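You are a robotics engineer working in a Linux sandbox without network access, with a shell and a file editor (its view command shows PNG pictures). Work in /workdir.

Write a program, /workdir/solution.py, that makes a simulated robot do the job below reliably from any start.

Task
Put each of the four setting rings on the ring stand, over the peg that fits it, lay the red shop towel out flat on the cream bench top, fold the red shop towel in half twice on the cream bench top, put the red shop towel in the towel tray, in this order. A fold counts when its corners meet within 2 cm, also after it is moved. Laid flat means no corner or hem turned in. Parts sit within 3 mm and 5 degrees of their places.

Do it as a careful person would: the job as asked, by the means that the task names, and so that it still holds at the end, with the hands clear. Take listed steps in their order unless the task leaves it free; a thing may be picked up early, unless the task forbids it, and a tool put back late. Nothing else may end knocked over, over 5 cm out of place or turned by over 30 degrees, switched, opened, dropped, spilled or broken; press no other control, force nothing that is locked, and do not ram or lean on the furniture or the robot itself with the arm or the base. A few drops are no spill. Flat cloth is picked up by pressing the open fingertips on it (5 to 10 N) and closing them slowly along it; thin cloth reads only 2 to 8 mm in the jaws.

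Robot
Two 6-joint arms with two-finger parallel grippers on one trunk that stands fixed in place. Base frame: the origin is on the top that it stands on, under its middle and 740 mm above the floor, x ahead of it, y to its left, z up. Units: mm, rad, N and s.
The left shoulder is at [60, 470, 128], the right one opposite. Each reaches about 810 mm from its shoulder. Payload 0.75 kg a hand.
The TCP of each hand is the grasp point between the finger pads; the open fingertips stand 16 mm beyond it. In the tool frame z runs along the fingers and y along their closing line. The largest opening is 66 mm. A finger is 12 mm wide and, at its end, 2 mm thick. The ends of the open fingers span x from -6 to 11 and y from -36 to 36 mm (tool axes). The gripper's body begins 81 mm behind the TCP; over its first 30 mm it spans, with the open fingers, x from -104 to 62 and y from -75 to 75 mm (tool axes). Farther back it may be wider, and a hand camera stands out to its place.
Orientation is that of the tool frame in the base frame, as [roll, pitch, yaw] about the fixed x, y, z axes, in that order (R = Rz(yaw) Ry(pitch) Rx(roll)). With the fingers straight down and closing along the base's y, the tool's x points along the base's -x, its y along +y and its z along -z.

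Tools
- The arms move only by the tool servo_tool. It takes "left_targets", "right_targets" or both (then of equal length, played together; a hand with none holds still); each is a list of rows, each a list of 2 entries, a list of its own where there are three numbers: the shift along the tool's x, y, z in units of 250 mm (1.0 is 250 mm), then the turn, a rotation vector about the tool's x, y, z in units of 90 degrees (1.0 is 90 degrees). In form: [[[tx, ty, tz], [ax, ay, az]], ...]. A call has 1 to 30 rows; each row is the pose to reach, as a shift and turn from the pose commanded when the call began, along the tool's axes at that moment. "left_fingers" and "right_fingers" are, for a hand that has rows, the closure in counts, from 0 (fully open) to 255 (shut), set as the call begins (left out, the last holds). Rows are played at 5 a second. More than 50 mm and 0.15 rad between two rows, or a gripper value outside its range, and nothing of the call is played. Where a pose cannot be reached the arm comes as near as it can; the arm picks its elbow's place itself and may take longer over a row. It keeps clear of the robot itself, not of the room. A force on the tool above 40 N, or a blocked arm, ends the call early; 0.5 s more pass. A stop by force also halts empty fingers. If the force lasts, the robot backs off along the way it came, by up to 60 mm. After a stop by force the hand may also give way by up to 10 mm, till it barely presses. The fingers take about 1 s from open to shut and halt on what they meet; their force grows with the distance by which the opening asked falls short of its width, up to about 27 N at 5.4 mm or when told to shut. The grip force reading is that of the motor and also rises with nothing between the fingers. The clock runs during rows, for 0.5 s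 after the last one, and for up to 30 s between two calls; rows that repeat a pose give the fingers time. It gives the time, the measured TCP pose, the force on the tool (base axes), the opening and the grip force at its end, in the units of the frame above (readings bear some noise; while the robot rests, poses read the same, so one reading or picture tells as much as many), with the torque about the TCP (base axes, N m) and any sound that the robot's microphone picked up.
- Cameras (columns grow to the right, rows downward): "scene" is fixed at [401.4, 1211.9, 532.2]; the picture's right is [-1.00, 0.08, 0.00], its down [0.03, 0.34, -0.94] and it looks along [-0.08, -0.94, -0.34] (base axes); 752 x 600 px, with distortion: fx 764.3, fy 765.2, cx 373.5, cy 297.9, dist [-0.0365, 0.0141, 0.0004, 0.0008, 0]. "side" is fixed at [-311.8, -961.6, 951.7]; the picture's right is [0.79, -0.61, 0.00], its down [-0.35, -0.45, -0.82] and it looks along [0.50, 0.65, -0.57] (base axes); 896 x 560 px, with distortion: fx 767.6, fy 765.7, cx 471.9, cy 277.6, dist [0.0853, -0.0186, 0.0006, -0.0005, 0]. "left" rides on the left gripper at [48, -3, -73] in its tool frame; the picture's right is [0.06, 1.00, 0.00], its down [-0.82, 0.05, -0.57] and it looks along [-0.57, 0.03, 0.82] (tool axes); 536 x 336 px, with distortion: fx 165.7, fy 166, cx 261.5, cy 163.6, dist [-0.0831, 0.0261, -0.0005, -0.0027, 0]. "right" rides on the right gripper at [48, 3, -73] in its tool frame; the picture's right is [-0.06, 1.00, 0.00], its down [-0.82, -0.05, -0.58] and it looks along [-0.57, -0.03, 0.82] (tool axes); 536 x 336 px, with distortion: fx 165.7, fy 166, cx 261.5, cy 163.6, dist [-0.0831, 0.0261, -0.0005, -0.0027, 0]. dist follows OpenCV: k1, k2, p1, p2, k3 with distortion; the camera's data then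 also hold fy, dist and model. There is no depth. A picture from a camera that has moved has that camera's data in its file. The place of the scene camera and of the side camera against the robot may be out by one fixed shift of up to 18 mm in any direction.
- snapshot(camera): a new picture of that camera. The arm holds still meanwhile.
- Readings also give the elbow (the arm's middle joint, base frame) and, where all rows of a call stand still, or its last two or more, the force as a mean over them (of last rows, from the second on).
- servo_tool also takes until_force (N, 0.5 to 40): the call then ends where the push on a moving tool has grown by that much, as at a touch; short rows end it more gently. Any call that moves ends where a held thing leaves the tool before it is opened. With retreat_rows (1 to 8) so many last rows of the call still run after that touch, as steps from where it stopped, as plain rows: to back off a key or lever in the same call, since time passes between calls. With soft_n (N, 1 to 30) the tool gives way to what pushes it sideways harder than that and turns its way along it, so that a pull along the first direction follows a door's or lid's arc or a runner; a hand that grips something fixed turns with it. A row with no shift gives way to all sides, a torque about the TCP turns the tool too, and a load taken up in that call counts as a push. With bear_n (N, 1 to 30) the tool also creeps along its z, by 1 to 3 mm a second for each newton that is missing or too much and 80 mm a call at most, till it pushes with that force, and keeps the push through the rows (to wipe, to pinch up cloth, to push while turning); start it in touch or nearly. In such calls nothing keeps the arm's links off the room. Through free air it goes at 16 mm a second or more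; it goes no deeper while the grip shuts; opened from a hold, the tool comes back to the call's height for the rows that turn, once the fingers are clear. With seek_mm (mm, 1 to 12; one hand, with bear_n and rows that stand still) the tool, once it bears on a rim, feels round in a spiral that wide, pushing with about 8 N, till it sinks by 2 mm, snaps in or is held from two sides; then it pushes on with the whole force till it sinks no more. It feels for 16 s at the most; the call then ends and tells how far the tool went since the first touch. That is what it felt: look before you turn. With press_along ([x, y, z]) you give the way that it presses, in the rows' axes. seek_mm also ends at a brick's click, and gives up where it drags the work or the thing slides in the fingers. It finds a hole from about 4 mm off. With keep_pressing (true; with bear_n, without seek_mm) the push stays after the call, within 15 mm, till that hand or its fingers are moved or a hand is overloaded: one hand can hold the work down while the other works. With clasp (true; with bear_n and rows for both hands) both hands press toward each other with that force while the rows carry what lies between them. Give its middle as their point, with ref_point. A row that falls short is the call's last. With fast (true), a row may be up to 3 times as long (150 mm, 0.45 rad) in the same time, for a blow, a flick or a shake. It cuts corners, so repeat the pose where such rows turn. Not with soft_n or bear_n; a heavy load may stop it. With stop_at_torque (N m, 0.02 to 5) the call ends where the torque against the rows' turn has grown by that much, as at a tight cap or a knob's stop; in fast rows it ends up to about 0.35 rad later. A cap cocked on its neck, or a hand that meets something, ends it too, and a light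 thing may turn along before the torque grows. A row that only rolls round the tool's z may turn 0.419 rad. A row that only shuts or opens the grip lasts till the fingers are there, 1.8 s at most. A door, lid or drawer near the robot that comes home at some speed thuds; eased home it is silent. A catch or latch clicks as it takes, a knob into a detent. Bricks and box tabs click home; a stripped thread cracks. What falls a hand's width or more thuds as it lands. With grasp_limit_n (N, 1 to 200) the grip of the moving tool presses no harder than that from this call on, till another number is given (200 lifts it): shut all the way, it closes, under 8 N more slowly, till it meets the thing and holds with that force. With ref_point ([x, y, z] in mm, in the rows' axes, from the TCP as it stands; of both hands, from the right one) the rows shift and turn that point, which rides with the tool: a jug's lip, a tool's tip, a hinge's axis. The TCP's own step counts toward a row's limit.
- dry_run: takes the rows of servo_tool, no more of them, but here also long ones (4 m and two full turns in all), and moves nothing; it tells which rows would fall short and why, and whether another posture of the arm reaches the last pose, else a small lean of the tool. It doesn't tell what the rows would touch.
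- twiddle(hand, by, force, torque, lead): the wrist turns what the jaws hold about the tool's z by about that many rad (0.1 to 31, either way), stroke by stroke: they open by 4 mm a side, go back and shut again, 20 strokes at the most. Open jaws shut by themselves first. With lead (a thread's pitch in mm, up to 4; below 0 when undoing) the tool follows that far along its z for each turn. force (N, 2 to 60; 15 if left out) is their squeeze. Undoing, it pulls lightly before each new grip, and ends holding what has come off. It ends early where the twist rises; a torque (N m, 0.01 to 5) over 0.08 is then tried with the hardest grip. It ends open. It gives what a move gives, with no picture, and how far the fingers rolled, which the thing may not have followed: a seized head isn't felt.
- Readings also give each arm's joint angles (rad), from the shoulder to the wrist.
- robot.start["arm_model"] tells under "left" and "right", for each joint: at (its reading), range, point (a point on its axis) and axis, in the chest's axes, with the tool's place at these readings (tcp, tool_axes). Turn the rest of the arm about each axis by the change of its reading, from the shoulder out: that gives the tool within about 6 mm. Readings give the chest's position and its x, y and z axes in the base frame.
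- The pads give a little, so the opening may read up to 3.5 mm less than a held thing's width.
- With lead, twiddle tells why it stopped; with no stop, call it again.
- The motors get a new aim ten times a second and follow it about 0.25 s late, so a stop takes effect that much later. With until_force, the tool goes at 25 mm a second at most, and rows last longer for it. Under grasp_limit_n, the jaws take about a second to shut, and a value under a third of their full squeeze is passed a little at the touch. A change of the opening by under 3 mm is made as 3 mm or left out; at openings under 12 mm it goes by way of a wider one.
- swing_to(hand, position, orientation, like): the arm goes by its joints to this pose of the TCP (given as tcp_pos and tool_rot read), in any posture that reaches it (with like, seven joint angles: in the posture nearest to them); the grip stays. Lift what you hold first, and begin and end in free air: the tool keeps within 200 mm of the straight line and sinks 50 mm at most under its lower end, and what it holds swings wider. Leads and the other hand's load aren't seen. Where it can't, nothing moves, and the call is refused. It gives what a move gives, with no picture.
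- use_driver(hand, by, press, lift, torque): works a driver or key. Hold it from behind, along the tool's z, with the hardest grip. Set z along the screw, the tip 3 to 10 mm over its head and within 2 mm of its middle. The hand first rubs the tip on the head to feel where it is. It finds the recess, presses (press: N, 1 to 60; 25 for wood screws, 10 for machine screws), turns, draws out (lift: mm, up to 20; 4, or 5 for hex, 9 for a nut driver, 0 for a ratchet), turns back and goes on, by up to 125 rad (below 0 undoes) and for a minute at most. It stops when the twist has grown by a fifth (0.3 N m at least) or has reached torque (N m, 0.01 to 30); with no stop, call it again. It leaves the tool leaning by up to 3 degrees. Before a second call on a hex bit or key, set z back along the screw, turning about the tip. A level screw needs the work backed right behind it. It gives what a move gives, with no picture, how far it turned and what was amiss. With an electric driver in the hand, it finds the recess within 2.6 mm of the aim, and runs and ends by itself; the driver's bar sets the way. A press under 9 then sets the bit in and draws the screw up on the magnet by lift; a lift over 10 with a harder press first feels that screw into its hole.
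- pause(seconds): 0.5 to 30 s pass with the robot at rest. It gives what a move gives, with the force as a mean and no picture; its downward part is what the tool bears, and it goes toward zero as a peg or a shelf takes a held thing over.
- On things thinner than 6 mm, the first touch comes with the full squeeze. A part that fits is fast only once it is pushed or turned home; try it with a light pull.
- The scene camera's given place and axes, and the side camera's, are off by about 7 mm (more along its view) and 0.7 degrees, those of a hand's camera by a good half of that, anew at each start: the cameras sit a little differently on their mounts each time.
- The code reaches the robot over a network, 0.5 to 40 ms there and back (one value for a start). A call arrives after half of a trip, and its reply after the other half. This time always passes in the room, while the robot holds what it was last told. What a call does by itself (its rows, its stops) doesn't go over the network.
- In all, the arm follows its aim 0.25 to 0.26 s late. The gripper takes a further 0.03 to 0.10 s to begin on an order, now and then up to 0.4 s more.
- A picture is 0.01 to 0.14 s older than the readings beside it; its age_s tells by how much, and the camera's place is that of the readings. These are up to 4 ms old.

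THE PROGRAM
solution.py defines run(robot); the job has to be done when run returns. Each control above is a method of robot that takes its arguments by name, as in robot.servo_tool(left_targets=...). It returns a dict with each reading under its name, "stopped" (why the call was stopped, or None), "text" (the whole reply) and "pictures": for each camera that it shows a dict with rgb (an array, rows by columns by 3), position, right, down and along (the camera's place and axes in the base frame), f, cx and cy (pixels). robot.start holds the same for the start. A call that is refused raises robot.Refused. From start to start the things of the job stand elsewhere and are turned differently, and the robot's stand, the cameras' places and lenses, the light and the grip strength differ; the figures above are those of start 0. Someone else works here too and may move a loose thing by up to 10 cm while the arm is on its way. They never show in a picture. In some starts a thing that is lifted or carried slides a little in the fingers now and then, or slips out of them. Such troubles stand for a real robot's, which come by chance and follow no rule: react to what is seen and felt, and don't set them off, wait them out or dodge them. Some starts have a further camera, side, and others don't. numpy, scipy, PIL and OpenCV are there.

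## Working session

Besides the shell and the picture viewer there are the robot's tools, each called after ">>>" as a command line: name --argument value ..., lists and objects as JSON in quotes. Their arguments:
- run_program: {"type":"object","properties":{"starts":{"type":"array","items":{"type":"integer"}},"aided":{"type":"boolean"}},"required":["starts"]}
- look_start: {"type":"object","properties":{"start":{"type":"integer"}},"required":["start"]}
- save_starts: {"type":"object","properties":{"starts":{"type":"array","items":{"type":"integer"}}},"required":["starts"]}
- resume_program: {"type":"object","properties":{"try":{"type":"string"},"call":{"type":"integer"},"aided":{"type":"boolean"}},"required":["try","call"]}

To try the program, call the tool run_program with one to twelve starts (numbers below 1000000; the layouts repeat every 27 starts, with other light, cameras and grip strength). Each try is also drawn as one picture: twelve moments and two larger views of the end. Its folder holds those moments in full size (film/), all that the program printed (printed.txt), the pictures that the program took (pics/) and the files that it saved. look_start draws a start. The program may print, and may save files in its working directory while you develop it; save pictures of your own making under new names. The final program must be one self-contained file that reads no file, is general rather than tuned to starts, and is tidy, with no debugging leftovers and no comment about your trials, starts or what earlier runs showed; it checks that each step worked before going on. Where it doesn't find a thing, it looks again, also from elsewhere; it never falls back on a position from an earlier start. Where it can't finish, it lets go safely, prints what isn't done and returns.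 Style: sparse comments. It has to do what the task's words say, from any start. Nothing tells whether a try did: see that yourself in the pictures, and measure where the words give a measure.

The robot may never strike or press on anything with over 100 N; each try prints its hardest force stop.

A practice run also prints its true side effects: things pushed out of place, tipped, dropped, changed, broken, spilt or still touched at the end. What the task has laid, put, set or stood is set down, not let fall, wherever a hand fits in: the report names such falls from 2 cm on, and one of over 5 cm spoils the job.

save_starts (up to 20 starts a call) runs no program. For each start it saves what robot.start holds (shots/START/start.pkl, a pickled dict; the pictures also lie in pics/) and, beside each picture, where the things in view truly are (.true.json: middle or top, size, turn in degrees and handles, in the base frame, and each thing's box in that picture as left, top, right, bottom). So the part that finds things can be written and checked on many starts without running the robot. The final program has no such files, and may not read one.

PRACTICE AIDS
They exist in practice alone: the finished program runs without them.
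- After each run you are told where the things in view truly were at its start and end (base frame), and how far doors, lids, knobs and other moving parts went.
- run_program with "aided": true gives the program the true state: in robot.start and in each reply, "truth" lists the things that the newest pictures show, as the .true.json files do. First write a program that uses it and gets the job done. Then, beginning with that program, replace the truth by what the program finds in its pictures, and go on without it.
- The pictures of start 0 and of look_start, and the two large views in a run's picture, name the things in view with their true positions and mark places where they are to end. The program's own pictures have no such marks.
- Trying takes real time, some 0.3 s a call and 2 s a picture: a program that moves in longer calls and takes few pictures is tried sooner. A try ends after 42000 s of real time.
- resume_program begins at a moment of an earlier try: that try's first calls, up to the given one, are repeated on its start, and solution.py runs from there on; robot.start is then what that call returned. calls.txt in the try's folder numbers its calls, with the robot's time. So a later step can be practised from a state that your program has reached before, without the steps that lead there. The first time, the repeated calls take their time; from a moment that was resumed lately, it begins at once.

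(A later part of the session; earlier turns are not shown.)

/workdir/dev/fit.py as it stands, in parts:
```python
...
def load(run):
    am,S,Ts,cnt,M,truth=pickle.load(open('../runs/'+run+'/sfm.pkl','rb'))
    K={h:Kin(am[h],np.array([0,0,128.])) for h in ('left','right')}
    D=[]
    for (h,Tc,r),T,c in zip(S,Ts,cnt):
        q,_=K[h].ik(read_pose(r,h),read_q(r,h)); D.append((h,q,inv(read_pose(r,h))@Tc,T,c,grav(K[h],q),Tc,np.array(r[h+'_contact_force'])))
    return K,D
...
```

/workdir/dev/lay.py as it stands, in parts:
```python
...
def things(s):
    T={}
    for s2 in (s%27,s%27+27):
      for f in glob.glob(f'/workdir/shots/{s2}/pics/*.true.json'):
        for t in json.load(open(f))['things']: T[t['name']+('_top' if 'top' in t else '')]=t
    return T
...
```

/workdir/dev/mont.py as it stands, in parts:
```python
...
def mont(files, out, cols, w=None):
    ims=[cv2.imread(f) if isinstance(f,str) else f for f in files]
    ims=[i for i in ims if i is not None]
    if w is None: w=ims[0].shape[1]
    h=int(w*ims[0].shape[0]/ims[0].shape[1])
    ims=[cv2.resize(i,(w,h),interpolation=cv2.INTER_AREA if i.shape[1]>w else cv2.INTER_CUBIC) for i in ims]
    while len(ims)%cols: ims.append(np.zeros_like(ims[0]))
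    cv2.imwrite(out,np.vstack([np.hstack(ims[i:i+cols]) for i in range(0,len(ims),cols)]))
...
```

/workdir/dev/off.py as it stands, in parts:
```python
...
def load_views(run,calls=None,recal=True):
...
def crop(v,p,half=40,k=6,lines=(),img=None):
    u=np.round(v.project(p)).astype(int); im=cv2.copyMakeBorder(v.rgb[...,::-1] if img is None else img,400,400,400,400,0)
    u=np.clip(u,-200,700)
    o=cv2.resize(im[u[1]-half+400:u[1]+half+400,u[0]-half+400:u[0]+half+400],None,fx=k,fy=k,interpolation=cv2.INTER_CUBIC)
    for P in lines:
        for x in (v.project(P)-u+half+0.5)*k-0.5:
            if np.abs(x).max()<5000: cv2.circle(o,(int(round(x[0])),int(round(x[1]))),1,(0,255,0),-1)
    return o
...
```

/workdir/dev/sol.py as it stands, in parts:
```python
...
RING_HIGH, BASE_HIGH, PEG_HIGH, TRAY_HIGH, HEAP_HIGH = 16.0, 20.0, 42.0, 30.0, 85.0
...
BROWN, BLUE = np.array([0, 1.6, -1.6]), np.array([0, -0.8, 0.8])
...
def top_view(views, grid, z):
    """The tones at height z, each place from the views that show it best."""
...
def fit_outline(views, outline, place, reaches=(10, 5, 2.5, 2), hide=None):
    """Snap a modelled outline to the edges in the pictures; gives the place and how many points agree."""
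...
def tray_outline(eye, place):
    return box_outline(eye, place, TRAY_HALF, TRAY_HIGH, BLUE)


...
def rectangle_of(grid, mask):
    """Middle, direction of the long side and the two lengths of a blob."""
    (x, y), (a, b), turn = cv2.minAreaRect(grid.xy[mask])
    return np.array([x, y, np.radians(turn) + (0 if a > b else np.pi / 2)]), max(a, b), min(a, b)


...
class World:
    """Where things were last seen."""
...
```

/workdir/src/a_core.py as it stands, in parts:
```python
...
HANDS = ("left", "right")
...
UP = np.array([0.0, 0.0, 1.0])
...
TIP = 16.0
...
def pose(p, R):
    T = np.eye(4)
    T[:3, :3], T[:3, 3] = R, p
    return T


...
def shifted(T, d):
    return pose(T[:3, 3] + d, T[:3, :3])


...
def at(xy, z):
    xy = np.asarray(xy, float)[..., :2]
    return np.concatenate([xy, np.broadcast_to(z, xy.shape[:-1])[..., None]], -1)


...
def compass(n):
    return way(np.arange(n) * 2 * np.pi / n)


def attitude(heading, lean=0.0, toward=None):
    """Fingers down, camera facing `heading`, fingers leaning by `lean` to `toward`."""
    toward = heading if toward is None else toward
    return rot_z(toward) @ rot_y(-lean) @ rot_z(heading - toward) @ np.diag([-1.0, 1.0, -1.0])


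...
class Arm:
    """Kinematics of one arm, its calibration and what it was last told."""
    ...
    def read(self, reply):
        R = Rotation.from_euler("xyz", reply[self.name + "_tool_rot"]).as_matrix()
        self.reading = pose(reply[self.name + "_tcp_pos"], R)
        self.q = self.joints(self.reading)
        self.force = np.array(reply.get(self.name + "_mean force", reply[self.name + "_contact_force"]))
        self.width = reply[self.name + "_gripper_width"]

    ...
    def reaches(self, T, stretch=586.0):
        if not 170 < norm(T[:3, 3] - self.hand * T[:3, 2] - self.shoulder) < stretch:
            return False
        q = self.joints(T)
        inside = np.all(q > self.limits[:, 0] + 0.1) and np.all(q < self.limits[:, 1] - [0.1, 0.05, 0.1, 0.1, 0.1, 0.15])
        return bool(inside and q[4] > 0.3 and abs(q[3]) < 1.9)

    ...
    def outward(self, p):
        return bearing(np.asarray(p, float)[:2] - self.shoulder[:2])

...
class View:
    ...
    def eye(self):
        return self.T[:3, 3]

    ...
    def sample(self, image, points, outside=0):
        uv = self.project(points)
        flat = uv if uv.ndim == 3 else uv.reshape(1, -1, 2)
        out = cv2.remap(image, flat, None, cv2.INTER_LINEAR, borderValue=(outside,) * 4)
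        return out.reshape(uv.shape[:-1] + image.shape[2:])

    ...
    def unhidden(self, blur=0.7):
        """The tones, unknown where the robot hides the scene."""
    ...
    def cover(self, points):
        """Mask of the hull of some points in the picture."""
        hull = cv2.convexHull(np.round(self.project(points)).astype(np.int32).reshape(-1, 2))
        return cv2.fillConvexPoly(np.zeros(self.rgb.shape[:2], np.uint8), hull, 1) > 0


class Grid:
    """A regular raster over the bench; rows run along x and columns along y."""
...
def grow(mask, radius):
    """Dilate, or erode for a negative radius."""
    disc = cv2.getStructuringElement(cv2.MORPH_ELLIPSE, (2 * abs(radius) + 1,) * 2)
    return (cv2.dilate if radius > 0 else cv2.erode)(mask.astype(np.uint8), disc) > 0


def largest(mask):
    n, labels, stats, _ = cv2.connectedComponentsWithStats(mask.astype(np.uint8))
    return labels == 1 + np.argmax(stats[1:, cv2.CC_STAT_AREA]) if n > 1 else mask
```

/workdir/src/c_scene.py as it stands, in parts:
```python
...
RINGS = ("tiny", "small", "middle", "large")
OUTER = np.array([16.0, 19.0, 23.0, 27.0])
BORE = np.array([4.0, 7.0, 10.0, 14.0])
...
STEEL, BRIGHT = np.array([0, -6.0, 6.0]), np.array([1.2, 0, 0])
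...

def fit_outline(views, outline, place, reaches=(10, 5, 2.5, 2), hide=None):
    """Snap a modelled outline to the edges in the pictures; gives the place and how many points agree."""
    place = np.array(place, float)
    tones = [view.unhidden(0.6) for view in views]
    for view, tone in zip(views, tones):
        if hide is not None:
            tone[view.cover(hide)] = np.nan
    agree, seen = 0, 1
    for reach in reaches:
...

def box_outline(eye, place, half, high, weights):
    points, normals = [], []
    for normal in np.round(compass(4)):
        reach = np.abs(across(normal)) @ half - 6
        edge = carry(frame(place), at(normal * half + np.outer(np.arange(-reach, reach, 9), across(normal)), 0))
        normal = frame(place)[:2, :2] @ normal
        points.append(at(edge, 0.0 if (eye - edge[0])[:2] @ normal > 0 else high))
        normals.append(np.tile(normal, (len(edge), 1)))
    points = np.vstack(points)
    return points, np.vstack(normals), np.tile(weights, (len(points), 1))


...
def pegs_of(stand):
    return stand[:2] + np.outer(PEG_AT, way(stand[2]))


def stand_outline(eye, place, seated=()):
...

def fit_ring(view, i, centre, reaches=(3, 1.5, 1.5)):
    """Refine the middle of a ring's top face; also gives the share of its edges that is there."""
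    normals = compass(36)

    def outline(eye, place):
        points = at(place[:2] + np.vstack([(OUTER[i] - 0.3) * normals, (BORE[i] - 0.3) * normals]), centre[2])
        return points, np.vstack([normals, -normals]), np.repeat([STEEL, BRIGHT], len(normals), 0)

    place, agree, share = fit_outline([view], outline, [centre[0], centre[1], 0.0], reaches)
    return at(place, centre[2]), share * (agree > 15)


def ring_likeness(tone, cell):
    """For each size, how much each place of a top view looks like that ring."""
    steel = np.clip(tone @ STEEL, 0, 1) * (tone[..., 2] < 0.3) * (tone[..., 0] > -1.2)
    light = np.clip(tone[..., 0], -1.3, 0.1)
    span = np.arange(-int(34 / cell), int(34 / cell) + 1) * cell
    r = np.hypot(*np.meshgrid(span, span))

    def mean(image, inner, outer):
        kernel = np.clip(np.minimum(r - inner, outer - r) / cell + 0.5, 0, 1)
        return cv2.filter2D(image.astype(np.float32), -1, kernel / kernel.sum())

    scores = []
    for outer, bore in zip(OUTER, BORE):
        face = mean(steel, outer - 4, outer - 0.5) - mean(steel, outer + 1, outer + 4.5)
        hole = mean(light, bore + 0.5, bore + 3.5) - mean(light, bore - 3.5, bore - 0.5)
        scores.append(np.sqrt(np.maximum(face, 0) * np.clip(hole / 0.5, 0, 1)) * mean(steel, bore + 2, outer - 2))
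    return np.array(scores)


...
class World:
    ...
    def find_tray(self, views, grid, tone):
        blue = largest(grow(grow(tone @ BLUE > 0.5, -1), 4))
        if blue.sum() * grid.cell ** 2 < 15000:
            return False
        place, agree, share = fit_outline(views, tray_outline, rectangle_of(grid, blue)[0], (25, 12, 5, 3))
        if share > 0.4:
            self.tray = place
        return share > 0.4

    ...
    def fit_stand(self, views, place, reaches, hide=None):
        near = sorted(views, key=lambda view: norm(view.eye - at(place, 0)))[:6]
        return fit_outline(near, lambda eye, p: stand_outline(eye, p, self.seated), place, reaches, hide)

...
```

```bash
cd /workdir; cat dev/dbg.py dev/build.py dev/xlib.py dev/t8.py dev/off.py dev/see.sh dev/mont.py dev/lay.py
```

```text
import sys, os, pickle, time, cv2, numpy as np
np.set_printoptions(precision=2,suppress=True,linewidth=220)
STATE={'robot':None,'n':0,'truth':None,'t':0,'views':0}
def _f(a):
    if isinstance(a,(float,np.floating)): return '%.2f'%a
    return str(a)
def dbg(*a):
    with open('log.txt','a') as f: print('[%d %.0fs]'%(STATE['n'],STATE['t']),*[_f(x) for x in a],file=f)
def truth(name=None):
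    T=STATE.setdefault('things',{})
    return T if name is None else T.get(name)
def _note(r):
    if 'time' in r: STATE['t']=r['time']
    for t in r.get('truth') or []:
        STATE.setdefault('things',{})[t['name']+('_top' if 'top' in t else '')]=t
class Spy:
    def __init__(s,robot): s.r=robot; s.start=robot.start; s.Refused=robot.Refused; _note(robot.start); STATE['robot']=s
    def __getattr__(s,n):
        def f(**k):
            r=getattr(s.r,n)(**k); STATE['n']+=1; _note(r); STATE['last']=r; return r
        return f
def dbg_view(v):
    v.call=STATE['n']; v.truth=dict(truth())
    d=dict(call=v.call,hand=v.arm.name,q=v.q,T=v.T,tool=v.tool,K=v.K,dist=v.dist,width=v.width,truth=v.truth,t=STATE['t'],png=cv2.imencode('.png',v.rgb[...,::-1])[1])
    with open('views.pkl','ab') as f: pickle.dump(d,f)
def save(name,obj): pickle.dump(obj,open(name+'.pkl','wb'))
def show(name,img):
    img=np.asarray(img)
    if img.dtype!=np.uint8: img=np.clip(img*255,0,255).astype(np.uint8)
    cv2.imwrite('%04d_%s.png'%(STATE['n'],name),img[...,::-1] if img.ndim==3 else img)
def snap(*cams):
    for c in cams: STATE['robot'].snapshot(camera=c)
def checkpoint(rig,**extra):
    d=dict(arms={h:dict(a.__dict__) for h,a in rig.arms.items()},n=STATE['n'],things=STATE.get('things'),extra=extra)
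    save('ck_%d'%STATE['n'],d); save('ck_last',d); dbg('checkpoint',STATE['n'])
def restore(robot,Rig,Arm,path):
    import glob
    d=pickle.load(open('/workdir/runs/'+path+'.pkl','rb'))
    STATE['things']=d['things'] or {}
    robot=Spy(robot); STATE['n']=d['n']
    rig=Rig.__new__(Rig); rig.robot=robot; rig.stopped=None; rig.arms={}
    for h,x in d['arms'].items(): a=Arm.__new__(Arm); a.__dict__.update(x); rig.arms[h]=a
    return rig,d['extra']
def towel():
    t=truth('red shop towel'); return {k:t[k] for k in t if k not in('name','box')}
import sys,glob,re
final='--final' in sys.argv
extra=[a for a in sys.argv[1:] if not a.startswith('--')]
src=''.join(open(f).read() for f in sorted(glob.glob('/workdir/src/[a-y]_*.py')))
if final:
    src=''.join(l for l in src.splitlines(True) if '#DBG' not in l)
    src=src.rstrip()+'\n'
else:
    src=src.replace('import itertools\n',"import sys; sys.path.insert(0,'/workdir/dev')\nfrom dbg import *\nimport itertools\n",1)
    open('/workdir/dev/sol.py','w').write(src)
    for e in extra: src+='\n'+open(e).read()
open('/workdir/solution.py','w').write(src)
def tell(rig,h,what):
    a=rig.arms[h]; t=towel()
    dbg(what,h,'tcp',a.true[:3,3],'w',a.width,'F',a.force,'ff',STATE['last'].get(h+'_finger_force'),'stop',rig.stopped)
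def tw():
    t=towel(); dbg('towel',np.array(t['own_corners']).astype(int).tolist(),'open',t['lies_open'],'top',t['top_z']); return np.array(t['own_corners'])
def pinch0(rig,h,p,heading,opening=40,depth=12,lean=0.0,toward=None,limit=None):
    a=rig.arms[h]; R=attitude(heading,lean,toward)
    tip=lambda z: pose(at(p,z)-R[:,2]*TIP,R)
    rig.travel({h:tip(60)},floor=130,widths={h:opening}); rig.move({h:tip(10)},step=15); tell(rig,h,'above')
    rig.move({h:tip(-depth)},step=6,rest=2); tell(rig,h,'pressed')
    rig.grip({h:0},rows=8); tell(rig,h,'shut')
def pinch(rig,h,p,heading,opening=40,force=7,lean=0.0,toward=None,text=False,**kw):
    a=rig.arms[h]; R=attitude(heading,lean,toward)
    tip=lambda z: pose(at(p,z)-R[:,2]*TIP,R)
    rig.travel({h:tip(60)},floor=130,widths={h:opening}); rig.move({h:tip(8)},step=15)
    rig.grip({h:opening},rows=6,bear_n=force); tell(rig,h,'pressed')
    if text: dbg(STATE['last']['text'])
    rig.grip({h:0},rows=7,bear_n=force,**kw); tell(rig,h,'shut')
    if text: dbg(STATE['last']['text'])
    a.forget_command()
def near_heading(a,p,hd): return a.outward(p)+wrap(2*(hd-a.outward(p)))/2
def topview(rig,h,c,name,z=300):
    a=rig.arms[h]; o=a.outward(c); V=[]
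    for d in (-100,60):
        rig.travel({h:pose(at(np.array(c[:2])+d*way(o),z),attitude(o,0.15))},widths={h:66}); V.append(rig.look(h))
    G=Grid(np.array(c[:2])-260,np.array(c[:2])+260,1.2); acc=0; wt=1e-9
    for v in V:
        t=v.tones(); ok=grow((t[...,0]>-1.0)|(t[...,1]>0.4),-3).astype(np.float32)
        w=v.sample(ok,G.points(2))/v.grain(G.points())**6
        acc=acc+v.sample(v.rgb,G.points(2))*w[...,None]; wt=wt+w
    im=np.ascontiguousarray((acc/wt[...,None]).astype(np.uint8))
    for k,q in enumerate(tw()): cv2.putText(im,str(k),tuple(((q[1::-1]-G.low[::-1])/G.cell).astype(int).tolist()),0,.4,(0,255,0),1)
    show(name,im[::-1,::-1])
def lean_for(a,p,heading,least=0.0):
    for l in np.arange(least,1.3,0.05):
        R=attitude(heading,l,a.outward(p)); T=pose(np.array(p,float)-R[:,2]*TIP,R)
        if a.reaches(T,575): return T
    dbg('NO REACH',a.name,p,heading); return T
def pinch2(rig,P,heading,opening=40,force=7):
    A=rig.arms; T={h:lean_for(A[h],at(P[h],0),heading[h]) for h in P}
    rig.travel({h:shifted(T[h],[0,0,60]) for h in P},floor=110,widths={h:opening for h in P}); rig.move({h:shifted(T[h],[0,0,8]) for h in P},step=15)
    rig.grip({h:opening for h in P},rows=6,bear_n=force)
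    for h in P: tell(rig,h,'pressed')
    rig.grip({h:0 for h in P},rows=7,bear_n=force)
    for h in P: tell(rig,h,'shut'); A[h].forget_command()
def two(rig,way_,head,**kw):
    G={h:[] for h in HANDS}
    for x,y,z,d in way_:
        for h,s in zip(HANDS,(1,-1)): G[h].append(lean_for(rig.arms[h],[x,y+s*d/2,z],head[h]))
    return rig.move(G,**kw)
def close_up(rig,h,p,heading,name,dist=60,lean=0.0):
    a=rig.arms[h]; R=attitude(heading,lean)
    T=pose(at(p,0)-R[:,2]*(dist+TIP)+R[:,0]*-15,R)
    rig.travel({h:T},floor=70,widths={h:66}); v=rig.look(h)
    show(name,cv2.resize(v.rgb[0:230,146:376],None,fx=2,fy=2,interpolation=cv2.INTER_CUBIC))
from off import *
for st in (0,1,2,3,4,5,6,7,8,9,10,15):
    V=load_views('005_start%d'%st); T=V[0].truth; t0=time.time()
    W=World({v.arm.name:v.arm for v in V}); m=W.read(V[:20]); b=T['cream bench top_top']['top']
    P=np.array([T[n+' setting ring']['centre'][:2] for n in RINGS]); E=np.array([W.rings.get(i,np.zeros(3))[:2] for i in range(4)])
    th=np.sum(across(P)*(E-P))/np.sum(P*P); Rz=rot_z(th)[:2,:2]
    print(st,m,'%.1fs'%(time.time()-t0),'bench',W.low[1]-b[1]+615,W.high-[b[0]+395,b[1]+615],'rings',norm(E-P@Rz.T),'tray',W.tray[:2]-Rz@T['towel tray']['centre'][:2],'stand',W.stand[:2]-Rz@T['ring stand']['centre'][:2],round(np.degrees(wrap(W.stand[2]-th-np.radians(T['ring stand']['yaw']))),1),len(W.heap))
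    out=[]
    for i in range(4):
        v=min(V[20:],key=lambda v:norm(v.tool[:2,3]+70*v.tool[:2,2]-P[i]))
        out.append([fit_ring(v,k,W.rings[i])[1] for k in range(4)]); 
    print('   ',np.array(out).ravel(), [np.round(W.fit_stand([v],W.stand,(5,2.5,2))[1:],2) for v in V[24:]], np.ptp([v.bench for v in V if v.arm.name=='left' and v.bench is not None],axis=0))
from sol import *
import json
from mont import mont
class FakeArm:
    def __init__(s,n): s.name=n
def load_views(run,calls=None,recal=True):
    run='/workdir/runs/'+run if not run.startswith('/') else run
    out=[]; f=open(run+'/views.pkl','rb'); arms=None
    if os.path.exists(run+'/calib.pkl') and recal:
        c=pickle.load(open(run+'/calib.pkl','rb')); arms={}
        for h,d in c['arms'].items(): a=Arm.__new__(Arm); a.__dict__.update(d); arms[h]=a
        qs={k:q for k,h,q in c['q']}
    import glob
    files={h:sorted([x for x in glob.glob(run+'/pics/*_%s.png'%h) if not os.path.basename(x).startswith('000_')],key=lambda x:int(os.path.basename(x).split('_')[0])) for h in HANDS}
    while True:
        try: d=pickle.load(f)
        except EOFError: break
        name=files[d['hand']].pop(0) if files[d['hand']] else None
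        if calls is not None and d['call'] not in calls: continue
        v=View.__new__(View); im=cv2.imdecode(d['png'],1) if 'png' in d else cv2.imread(name)
        if im is None: continue
        v.rgb=np.ascontiguousarray(im[...,::-1]); v.K=d['K']; v.dist=d['dist']; v.T=d['T']; v.tool=d['tool']; v.q=d['q']; v.width=d['width']; v.bench=None; v.call=d['call']; v.truth=d['truth']
        v.arm=arms[d['hand']] if arms else FakeArm(d['hand'])
        if arms and v.call in qs: v.q=qs[v.call]; v.place()
        out.append(v)
    return out
def crop(v,p,half=40,k=6,lines=(),img=None):
    u=np.round(v.project(p)).astype(int); im=cv2.copyMakeBorder(v.rgb[...,::-1] if img is None else img,400,400,400,400,0)
    u=np.clip(u,-200,700)
    o=cv2.resize(im[u[1]-half+400:u[1]+half+400,u[0]-half+400:u[0]+half+400],None,fx=k,fy=k,interpolation=cv2.INTER_CUBIC)
    for P in lines:
        for x in (v.project(P)-u+half+0.5)*k-0.5:
            if np.abs(x).max()<5000: cv2.circle(o,(int(round(x[0])),int(round(x[1]))),1,(0,255,0),-1)
    return o
def circ(c,r,z,n=24): return at(np.array(c)[:2]+r*way(np.arange(n)*2*np.pi/n),z)
#!/bin/bash
# see.sh run cols width [cams]
cd /workdir/runs/$1; cut -c1-220 log.txt | grep -v '^left_\|^chest' | tail -${N:-40}; rm -f /tmp/m.png
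python3 /workdir/dev/mont.py /tmp/m.png $2 $3 $(ls [0-9]*.png 2>/dev/null) $(ls pics/*.png | grep -v '/000_' | grep -E "${4:-scene|side}")
import sys, cv2, numpy as np
def mont(files, out, cols, w=None):
    ims=[cv2.imread(f) if isinstance(f,str) else f for f in files]
    ims=[i for i in ims if i is not None]
    if w is None: w=ims[0].shape[1]
    h=int(w*ims[0].shape[0]/ims[0].shape[1])
    ims=[cv2.resize(i,(w,h),interpolation=cv2.INTER_AREA if i.shape[1]>w else cv2.INTER_CUBIC) for i in ims]
    while len(ims)%cols: ims.append(np.zeros_like(ims[0]))
    cv2.imwrite(out,np.vstack([np.hstack(ims[i:i+cols]) for i in range(0,len(ims),cols)]))
if __name__=='__main__':
    mont(sys.argv[4:],sys.argv[1],int(sys.argv[2]),int(sys.argv[3]))
from vis import *
import json,glob
from mont import mont
def things(s):
    T={}
    for s2 in (s%27,s%27+27):
      for f in glob.glob(f'/workdir/shots/{s2}/pics/*.true.json'):
        for t in json.load(open(f))['things']: T[t['name']+('_top' if 'top' in t else '')]=t
    return T
if __name__=='__main__':
  ims=[]
  for s in range(27):
    T=things(s); im=np.full((300,460,3),255,np.uint8); px=lambda x,y:(int(230-y/3.1),int(255-x/3.1))
    def rect(c,sz,yaw,col,th=-1):
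        a=np.radians(yaw);R=np.array([[np.cos(a),-np.sin(a)],[np.sin(a),np.cos(a)]])
        P=np.array([px(*(c[:2]+R@(np.array(k)*sz[:2]/2))) for k in ((1,1),(1,-1),(-1,-1),(-1,1))]); cv2.fillPoly(im,[P],col) if th<0 else cv2.polylines(im,[P],True,col)
    b=T['cream bench top_top']; rect(np.array(b['top']),np.array(b['size']),b['yaw'],(200,225,230))
    for n,col in (('towel tray',(200,80,0)),('ring stand',(20,70,130))): t=T[n]; rect(np.array(t['centre']),np.array(t['size']),t['yaw'],col)
    cv2.circle(im,px(*T['red shop towel']['centre'][:2]),28,(0,0,220),1)
    for n in ('tiny','small','middle','large'): t=T[n+' setting ring']; cv2.circle(im,px(*t['centre'][:2]),int(t['size'][0]/6.2),(90,90,90),-1)
    for y in (470,-470):
        cv2.circle(im,px(60,y),int(135/3.1),(0,0,0),-1)
        for r in (579,712): cv2.circle(im,px(60,y),int(r/3.1),(0,150,0),1)
    cv2.circle(im,px(0,0),18,(0,0,0),-1); rect(np.array([-10,230]),np.array([0,300]),0,(255,0,255),1)
    cv2.putText(im,str(s),(5,20),0,0.7,(0,0,0),2); ims.append(im)
  mont(ims,'/tmp/m.png',5,400)
```

```bash
cd /workdir/dev; python3 build.py; cat > t9.py <<'E'
from off import *
for st in (1,2,3,4,5,6,7,8,9,10,15):
    V=load_views('005_start%d'%st); T=V[0].truth; t0=time.time()
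    W=World({v.arm.name:v.arm for v in V}); m=W.read(V[:20]); print(st,m,W.low,W.high,W.tray,W.stand)
E
python3 t9.py
```

```text
1 ['tray'] [ -60. -592.] [740. 654.] None [526.9  297.86   2.05]
2 [] [ -60. -542.] [688. 704.] [ 271.89 -273.66    1.56] [346.49 212.15   1.38]
3 [] [ -60. -592.] [736. 650.] [ 318.12 -321.58    1.56] [569.36 259.1    0.32]
4 ['tray'] [ -60. -582.] [738. 654.] None [560.48 270.17   3.64]
5 ['tray'] [ -60. -586.] [734. 650.] None [422.03 208.83   3.51]
6 ['tray'] [ -60. -544.] [688. 692.] None [407.5  258.46   2.96]
7 ['tray'] [ -60. -600.] [740. 644.] None [536.65 311.91   1.49]
8 [] [ -60. -538.] [690. 696.] [ 272.26 -272.34    1.56] [385.65 252.03   3.64]
9 [] [ -60. -684.] [742. 554.] [ 327.23 -415.61    1.58] [606.6  162.56   2.  ]
10 ['tray'] [ -60. -588.] [734. 650.] None [520.47 306.2    0.12]
15 ['tray'] [ -60. -584.] [732. 654.] None [290.72  39.93   2.07]
```

```bash
cd /workdir/dev; cat > t9.py <<'E'
from off import *
ims=[]
for st in (1,4,5,6):
    V=load_views('005_start%d'%st); T=V[0].truth; t0=time.time()
    W=World({v.arm.name:v.arm for v in V}); m=W.read(V[:20])
    grid=Grid(W.low,W.high,1.5); tone,_=top_view(V[:20],grid,BASE_HIGH)
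    blue = largest(grow(grow(tone @ BLUE > 0.5, -1), 4))
    print(st,blue.sum()*2.25,rectangle_of(grid,blue), T['towel tray'])
    if blue.sum()>100: print(fit_outline(V[:20], tray_outline, rectangle_of(grid, blue)[0], (25, 12, 5, 3)))
    ims.append(np.clip(np.exp(np.stack([tone[...,0]+tone[...,2],tone[...,0],tone[...,0]+tone[...,1]],-1))*200,0,255).astype(np.uint8)[::-1,::-1])
mont(ims,'/tmp/m.png',2,700)
E
python3 t9.py
```

```text
1 63468.0 (array([ 324.  , -322.75,    1.57]), 268.5, 252.0) {'name': 'towel tray', 'centre': [320.0, -320.0, 15.0], 'size': [235.0, 235.0, 30.0], 'yaw': -90.0, 'tilt': 0, 'foot_top_z': [0.0, 30.0]}
(array([ 322.34, -319.83,    1.56]), np.int64(158), np.float64(0.3920595533498759))
4 64059.75 (array([ 326.25, -318.75,    1.57]), 268.49993896484375, 250.49996948242188) {'name': 'towel tray', 'centre': [320.0, -320.0, 15.0], 'size': [235.0, 235.0, 30.0], 'yaw': -90.0, 'tilt': 0, 'foot_top_z': [0.0, 30.0]}
(array([ 325.13, -316.69,    1.57]), np.int64(134), np.float64(0.30663615560640733))
5 64919.25 (array([ 318.75, -323.5 ,    1.57]), 269.99993896484375, 253.49996948242188) {'name': 'towel tray', 'centre': [320.0, -320.0, 15.0], 'size': [235.0, 235.0, 30.0], 'yaw': -90.0, 'tilt': 0, 'foot_top_z': [0.0, 30.0]}
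(array([ 316.81, -320.15,    1.56]), np.int64(124), np.float64(0.3315508021390374))
6 63749.25 (array([ 264.  , -271.75,    1.57]), 259.49993896484375, 251.99996948242188) {'name': 'towel tray', 'centre': [270.0, -270.0, 15.0], 'size': [235.0, 235.0, 30.0], 'yaw': -90.0, 'tilt': 0, 'foot_top_z': [0.0, 30.0]}
(array([ 267.77, -274.78,    1.56]), np.int64(157), np.float64(0.3857493857493858))
```

View /tmp/m.png

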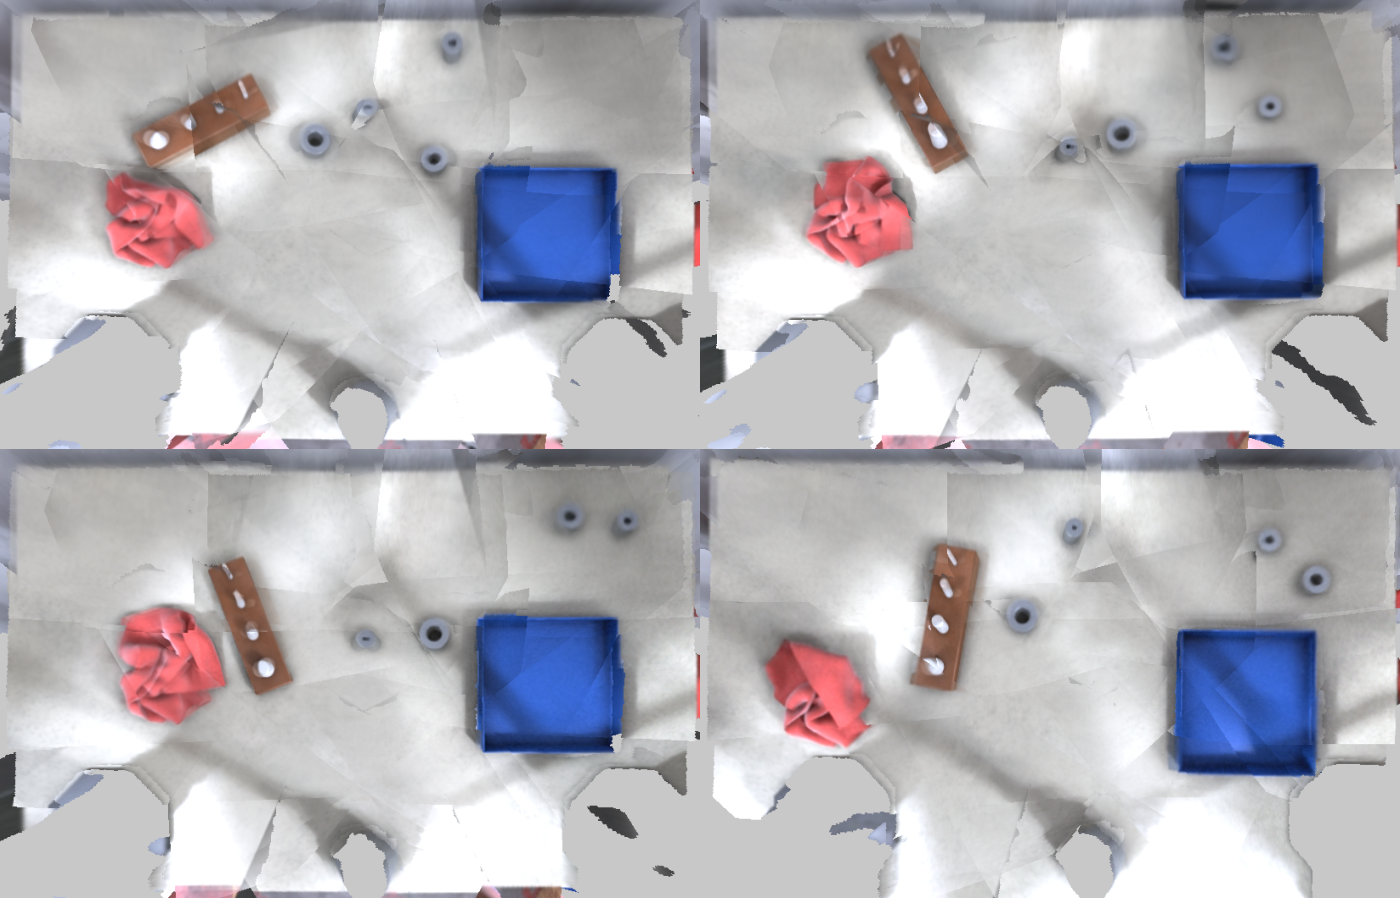

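```bash
cd /workdir/dev; cat > t9.py <<'E'
from off import *
ims=[]
for st in (4,):
    V=load_views('005_start%d'%st); T=V[0].truth; t0=time.time()
    W=World({v.arm.name:v.arm for v in V}); m=W.read(V[:20])
    p=np.array([325.13,-316.69,1.57])
    for v in V[10:16]:
        print(fit_outline([v],tray_outline,p,(5,3)))
        ims.append(crop(v,at(p,10),half=110,k=2,lines=[tray_outline(v.eye,p)[0]]))
mont(ims,'/tmp/m.png',3,440)
E
python3 t9.py
```

```text
(array([ 322.32, -319.24,    1.57]), np.int64(33), np.float64(0.9705882352941176))
(array([ 325.13, -316.69,    1.57]), 0, 0.0)
(array([ 325.13, -316.69,    1.57]), 0, 0.0)
(array([ 325.13, -316.69,    1.57]), 0, 0.0)
(array([ 325.13, -316.69,    1.57]), 0, 0.0)
(array([ 324.02, -317.04,    1.57]), np.int64(50), np.float64(0.78125))
```

View /tmp/m.png

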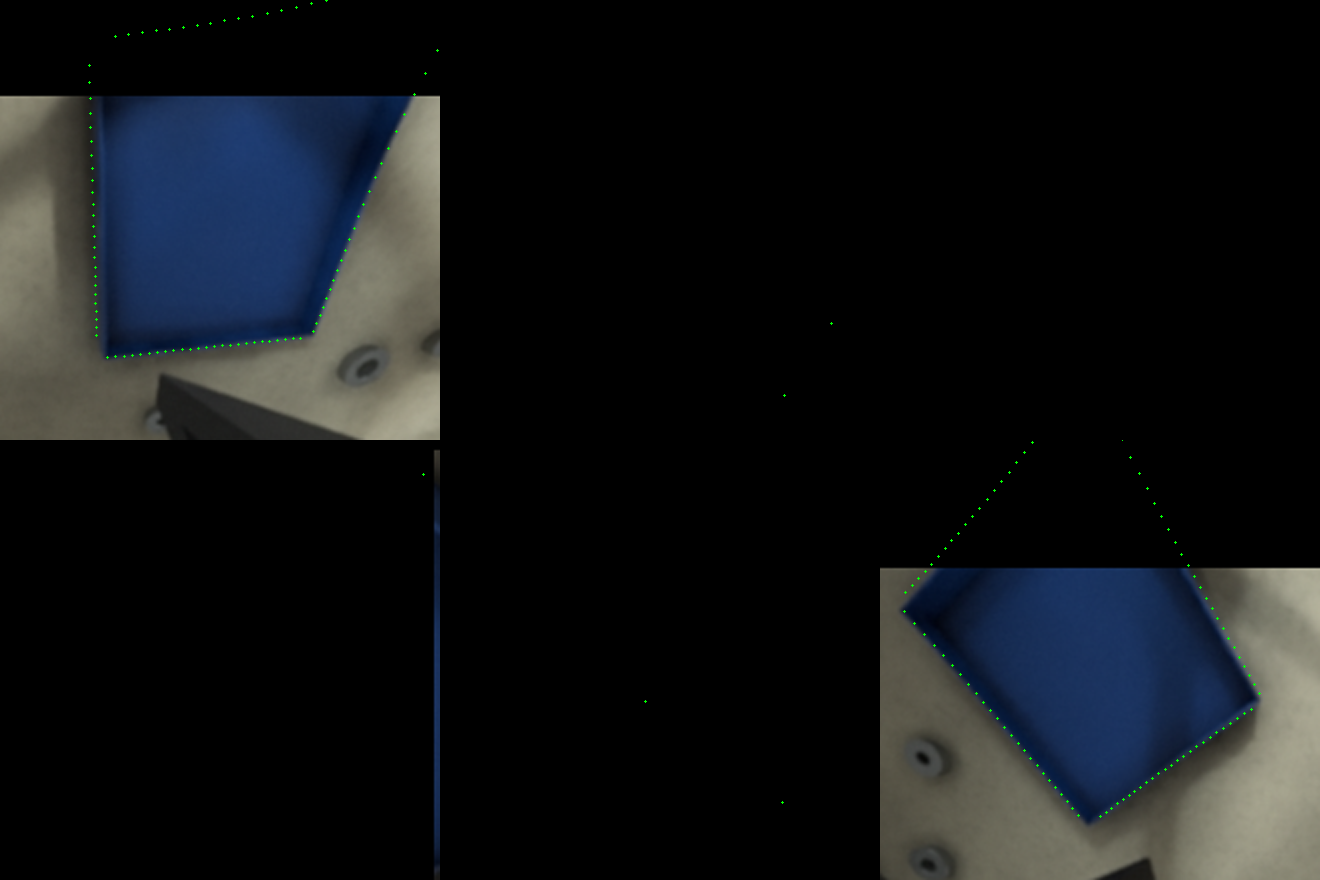

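```bash
cd /workdir; python3 - <<'E'
import re
s=open('src/c_scene.py').read()
a=s.index('def fit_outline'); b=s.index('def box_outline')
s=s[:a]+'''def fit_outline(views, outline, place, spread, reaches, hide=None):
    """Snap a modelled outline to the edges in the pictures; gives the place and how well it agrees."""
    place, spread = np.array(place, float), np.array(spread, float)
    tones = [view.unhidden(0.6) for view in views]
    for view, tone in zip(views, tones):
        if hide is not None:
            tone[view.cover(hide)] = np.nan
    agree, seen = 0, 1
    for reach in reaches:
        rows, seen = [], 1
        for view, tone in zip(views, tones):
            points, normals, weights = outline(view.eye, place)
            grain = view.grain(points)
            t = np.linspace(-1, 1, 41) * (reach + 1.5 * grain[:, None])
            profile = view.sample(tone, points[:, None] + at(normals, 0)[:, None] * t[..., None], np.nan)
            profile = np.einsum("ntc,nc->nt", profile, weights)
            k = int(np.clip(np.median(grain / (t[:, 1] - t[:, 0])), 1, 10))
            fall = np.nan_to_num(profile[:, :-2 * k] - profile[:, 2 * k:])
            ridge = np.maximum(fall - 0.75 * fall.max(1, keepdims=True), 0) + 1e-9
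            offset = np.sum(ridge * t[:, k:-k], 1) / ridge.sum(1)
            visible = np.isfinite(profile[:, 20]) & (grain < 4)
            sight, slopes = points - view.eye, []
            for nudge in np.diag(spread):
                d = (outline(view.eye, place + 1e-4 * nudge)[0] - points) / 1e-4
                slopes.append(np.sum(normals * (d - sight * d[:, 2:] / sight[:, 2:])[:, :2], 1))
            rows.append(np.column_stack(slopes + [offset, 0.3 + 0.35 * grain])[visible & (fall.max(1) > 0.25)])
            seen += visible.sum()
        rows = np.vstack(rows)
        if len(rows) < 8:
            return place, 0, 0.0
        slopes, offset, noise = rows[:, :-2], rows[:, -2], rows[:, -1]
        step = np.zeros(len(place))
        for scale in (reach, reach / 2, reach / 4, reach / 4):
            weight = 1 / noise / np.hypot(1, (offset - slopes @ step) / max(scale, 0.7))
            A = slopes * weight[:, None]
            step = np.linalg.solve(A.T @ A + np.eye(len(place)), A.T @ (offset * weight))
        place = place + step * spread
        agree = np.sum(np.abs(offset - slopes @ step) < 1.6 * noise + 0.2)
    return place, agree, agree / seen


'''+s[b:]
a=s.index('def fit_ring'); b=s.index('def ring_likeness')
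s=s[:a]+'''def fit_ring(view, i, centre, reaches=(3, 1.5, 1.5), rise=1e-3):
    """Refine the middle of a ring's top face; also gives the share of its edges that is there."""
    normals = compass(36)
    edges = at(np.vstack([(OUTER[i] - 0.3) * normals, (BORE[i] - 0.3) * normals]), 0)

    def outline(eye, place):
        return place + edges, np.vstack([normals, -normals]), np.repeat([STEEL, BRIGHT], len(normals), 0)

    place, agree, share = fit_outline([view], outline, centre, (5, 5, rise), reaches)
    return place, share * (agree > 15)


'''+s[b:]
s=s.replace('''        place, agree, share = fit_outline(views, tray_outline, rectangle_of(grid, blue)[0], (25, 12, 5, 3))
        if share > 0.4:
            self.tray = place
        return share > 0.4''','''        rough = rectangle_of(grid, blue)[0]
        place, agree, _ = fit_outline(views, tray_outline, rough, (5, 5, 0.1), (25, 12, 5, 3))
        if agree > 35:
            self.tray = place
        return agree > 35''')
s=s.replace("stand_outline(eye, p, self.seated), place, reaches, hide)","stand_outline(eye, p, self.seated), place, (5, 5, 0.1), reaches, hide)")
open('src/c_scene.py','w').write(s)
E
cd dev; python3 build.py; python3 t8.py 2>&1 | cut -c1-200 | grep -v '^   '
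cat > t10.py <<'E'
from off import *
from lay import things
st=pickle.load(open('/workdir/shots/0/start.pkl','rb'))
A={h:Arm(h,st) for h in HANDS}
def grip(c,heading,lean):
    R=attitude(heading,lean); low=2.5+6*abs(np.sin(lean)); return pose(c+[0,0,11-16]+R[:,2]*((11-low)/np.cos(lean)-TIP),R)
def least(a,c,up):
    for l in range(0,60,5):
        T=grip(c,a.outward(c),np.radians(l))
        if a.reaches(T) and a.reaches(shifted(T,UP*up)): return l
    return 99
for s in range(27):
    T=things(s); t=T['ring stand']; P=pegs_of(np.r_[t['centre'][:2],np.radians(t['yaw'])])
    print(s,[least(A['left'],at(p,36),40) for p in P],[(least(A['left'],at(T[n+' setting ring']['centre'],16),30),least(A['right'],at(T[n+' setting ring']['centre'],16),30)) for n in RINGS])
E
python3 t10.py
```

```text
0 [] 3.7s bench -13.0 [10. -7.] rings [0.7  1.56 1.08 0.86] tray [-1.39 -1.25] stand [ 1.56 -0.04] 0.1 55
1 [] 3.6s bench -7.0 [10.  9.] rings [3.53 4.11 2.27 5.28] tray [ 1.73 -0.45] stand [6.48 0.86] -0.5 52
2 [] 3.5s bench -7.0 [8. 9.] rings [3.   2.11 0.54 1.5 ] tray [ 3.96 -1.61] stand [ 1.86 -0.23] -0.4 62
3 [] 3.5s bench -7.0 [6. 5.] rings [1.5  1.8  3.   1.58] tray [-1.84 -1.55] stand [-0.67 -0.84] -0.5 58
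4 [] 3.5s bench 3.0 [8. 9.] rings [2.98 1.2  2.64 1.74] tray [ 0.76 -1.11] stand [ 4.16 -1.51] -0.3 61
5 [] 3.4s bench -1.0 [4. 5.] rings [3.07 5.51 4.85 4.4 ] tray [-3.83 -0.74] stand [-2.6   1.07] -0.1 70
6 [] 3.3s bench -9.0 [ 8. -3.] rings [2.62 2.11 1.13 2.7 ] tray [ 1.18 -1.41] stand [-2.78 -0.41] 0.2 56
7 [] 3.4s bench -15.0 [10. -1.] rings [4.48 2.14 1.89 3.69] tray [ 2.59 -3.52] stand [5.54 0.82] 0.1 52
8 [] 3.3s bench -3.0 [10.  1.] rings [2.14 0.68 1.26 0.79] tray [ 3.31 -1.29] stand [2.67 0.52] 0.0 52
9 [] 3.4s bench 1.0 [12.  9.] rings [3.43 5.23 2.31 3.4 ] tray [ 0.25 -1.03] stand [ 1.28 -2.6 ] -0.6 54
10 [] 3.5s bench -3.0 [4. 5.] rings [4.17 3.38 3.57 3.95] tray [-0.87 -2.2 ] stand [-2.38 -0.04] -0.3 51
15 [] 3.4s bench 1.0 [2. 9.] rings [4.76 3.2  2.61 1.68] tray [-2.73 -2.43] stand [-2.89 -0.05] 0.1 62
0 [5, 0, 0, 0] [(0, 40), (25, 0), (99, 5), (45, 25)]
1 [0, 0, 0, 0] [(30, 30), (99, 35), (40, 0), (5, 40)]
2 [0, 0, 0, 0] [(10, 0), (99, 0), (99, 0), (10, 20)]
3 [0, 0, 0, 15] [(0, 5), (99, 0), (40, 35), (0, 40)]
4 [15, 5, 0, 0] [(20, 15), (99, 0), (99, 15), (45, 5)]
5 [0, 0, 0, 0] [(5, 5), (99, 0), (99, 0), (35, 0)]
6 [0, 0, 0, 0] [(25, 40), (99, 0), (99, 0), (0, 35)]
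7 [0, 0, 0, 0] [(5, 10), (99, 30), (99, 0), (99, 5)]
8 [0, 0, 0, 0] [(0, 25), (50, 5), (99, 25), (99, 0)]
9 [40, 30, 15, 0] [(99, 0), (99, 15), (99, 0), (5, 0)]
10 [0, 0, 0, 5] [(99, 15), (99, 0), (99, 0), (99, 20)]
11 [0, 0, 0, 0] [(99, 0), (99, 0), (15, 0), (25, 99)]
12 [0, 0, 0, 0] [(99, 0), (30, 15), (99, 0), (15, 0)]
13 [15, 5, 0, 0] [(99, 0), (99, 0), (99, 0), (99, 15)]
14 [15, 5, 0, 0] [(35, 0), (99, 35), (15, 0), (5, 25)]
15 [5, 0, 0, 0] [(0, 45), (30, 10), (99, 0), (99, 0)]
16 [0, 0, 0, 0] [(99, 0), (99, 0), (25, 0), (0, 99)]
17 [0, 0, 0, 0] [(5, 25), (99, 0), (55, 0), (35, 20)]
18 [0, 0, 0, 10] [(99, 0), (99, 5), (20, 0), (5, 99)]
19 [0, 0, 0, 0] [(10, 99), (99, 0), (99, 0), (45, 30)]
20 [5, 0, 0, 0] [(30, 10), (99, 0), (99, 15), (20, 0)]
21 [0, 0, 0, 0] [(40, 50), (99, 5), (99, 0), (50, 15)]
22 [0, 0, 0, 5] [(55, 0), (20, 20), (99, 0), (0, 0)]
23 [0, 0, 0, 0] [(0, 0), (99, 0), (99, 0), (0, 10)]
24 [0, 0, 0, 0] [(45, 0), (99, 35), (99, 0), (0, 20)]
25 [0, 0, 0, 0] [(10, 0), (99, 0), (99, 0), (0, 99)]
26 [0, 0, 0, 5] [(20, 45), (30, 0), (99, 0), (99, 0)]
```

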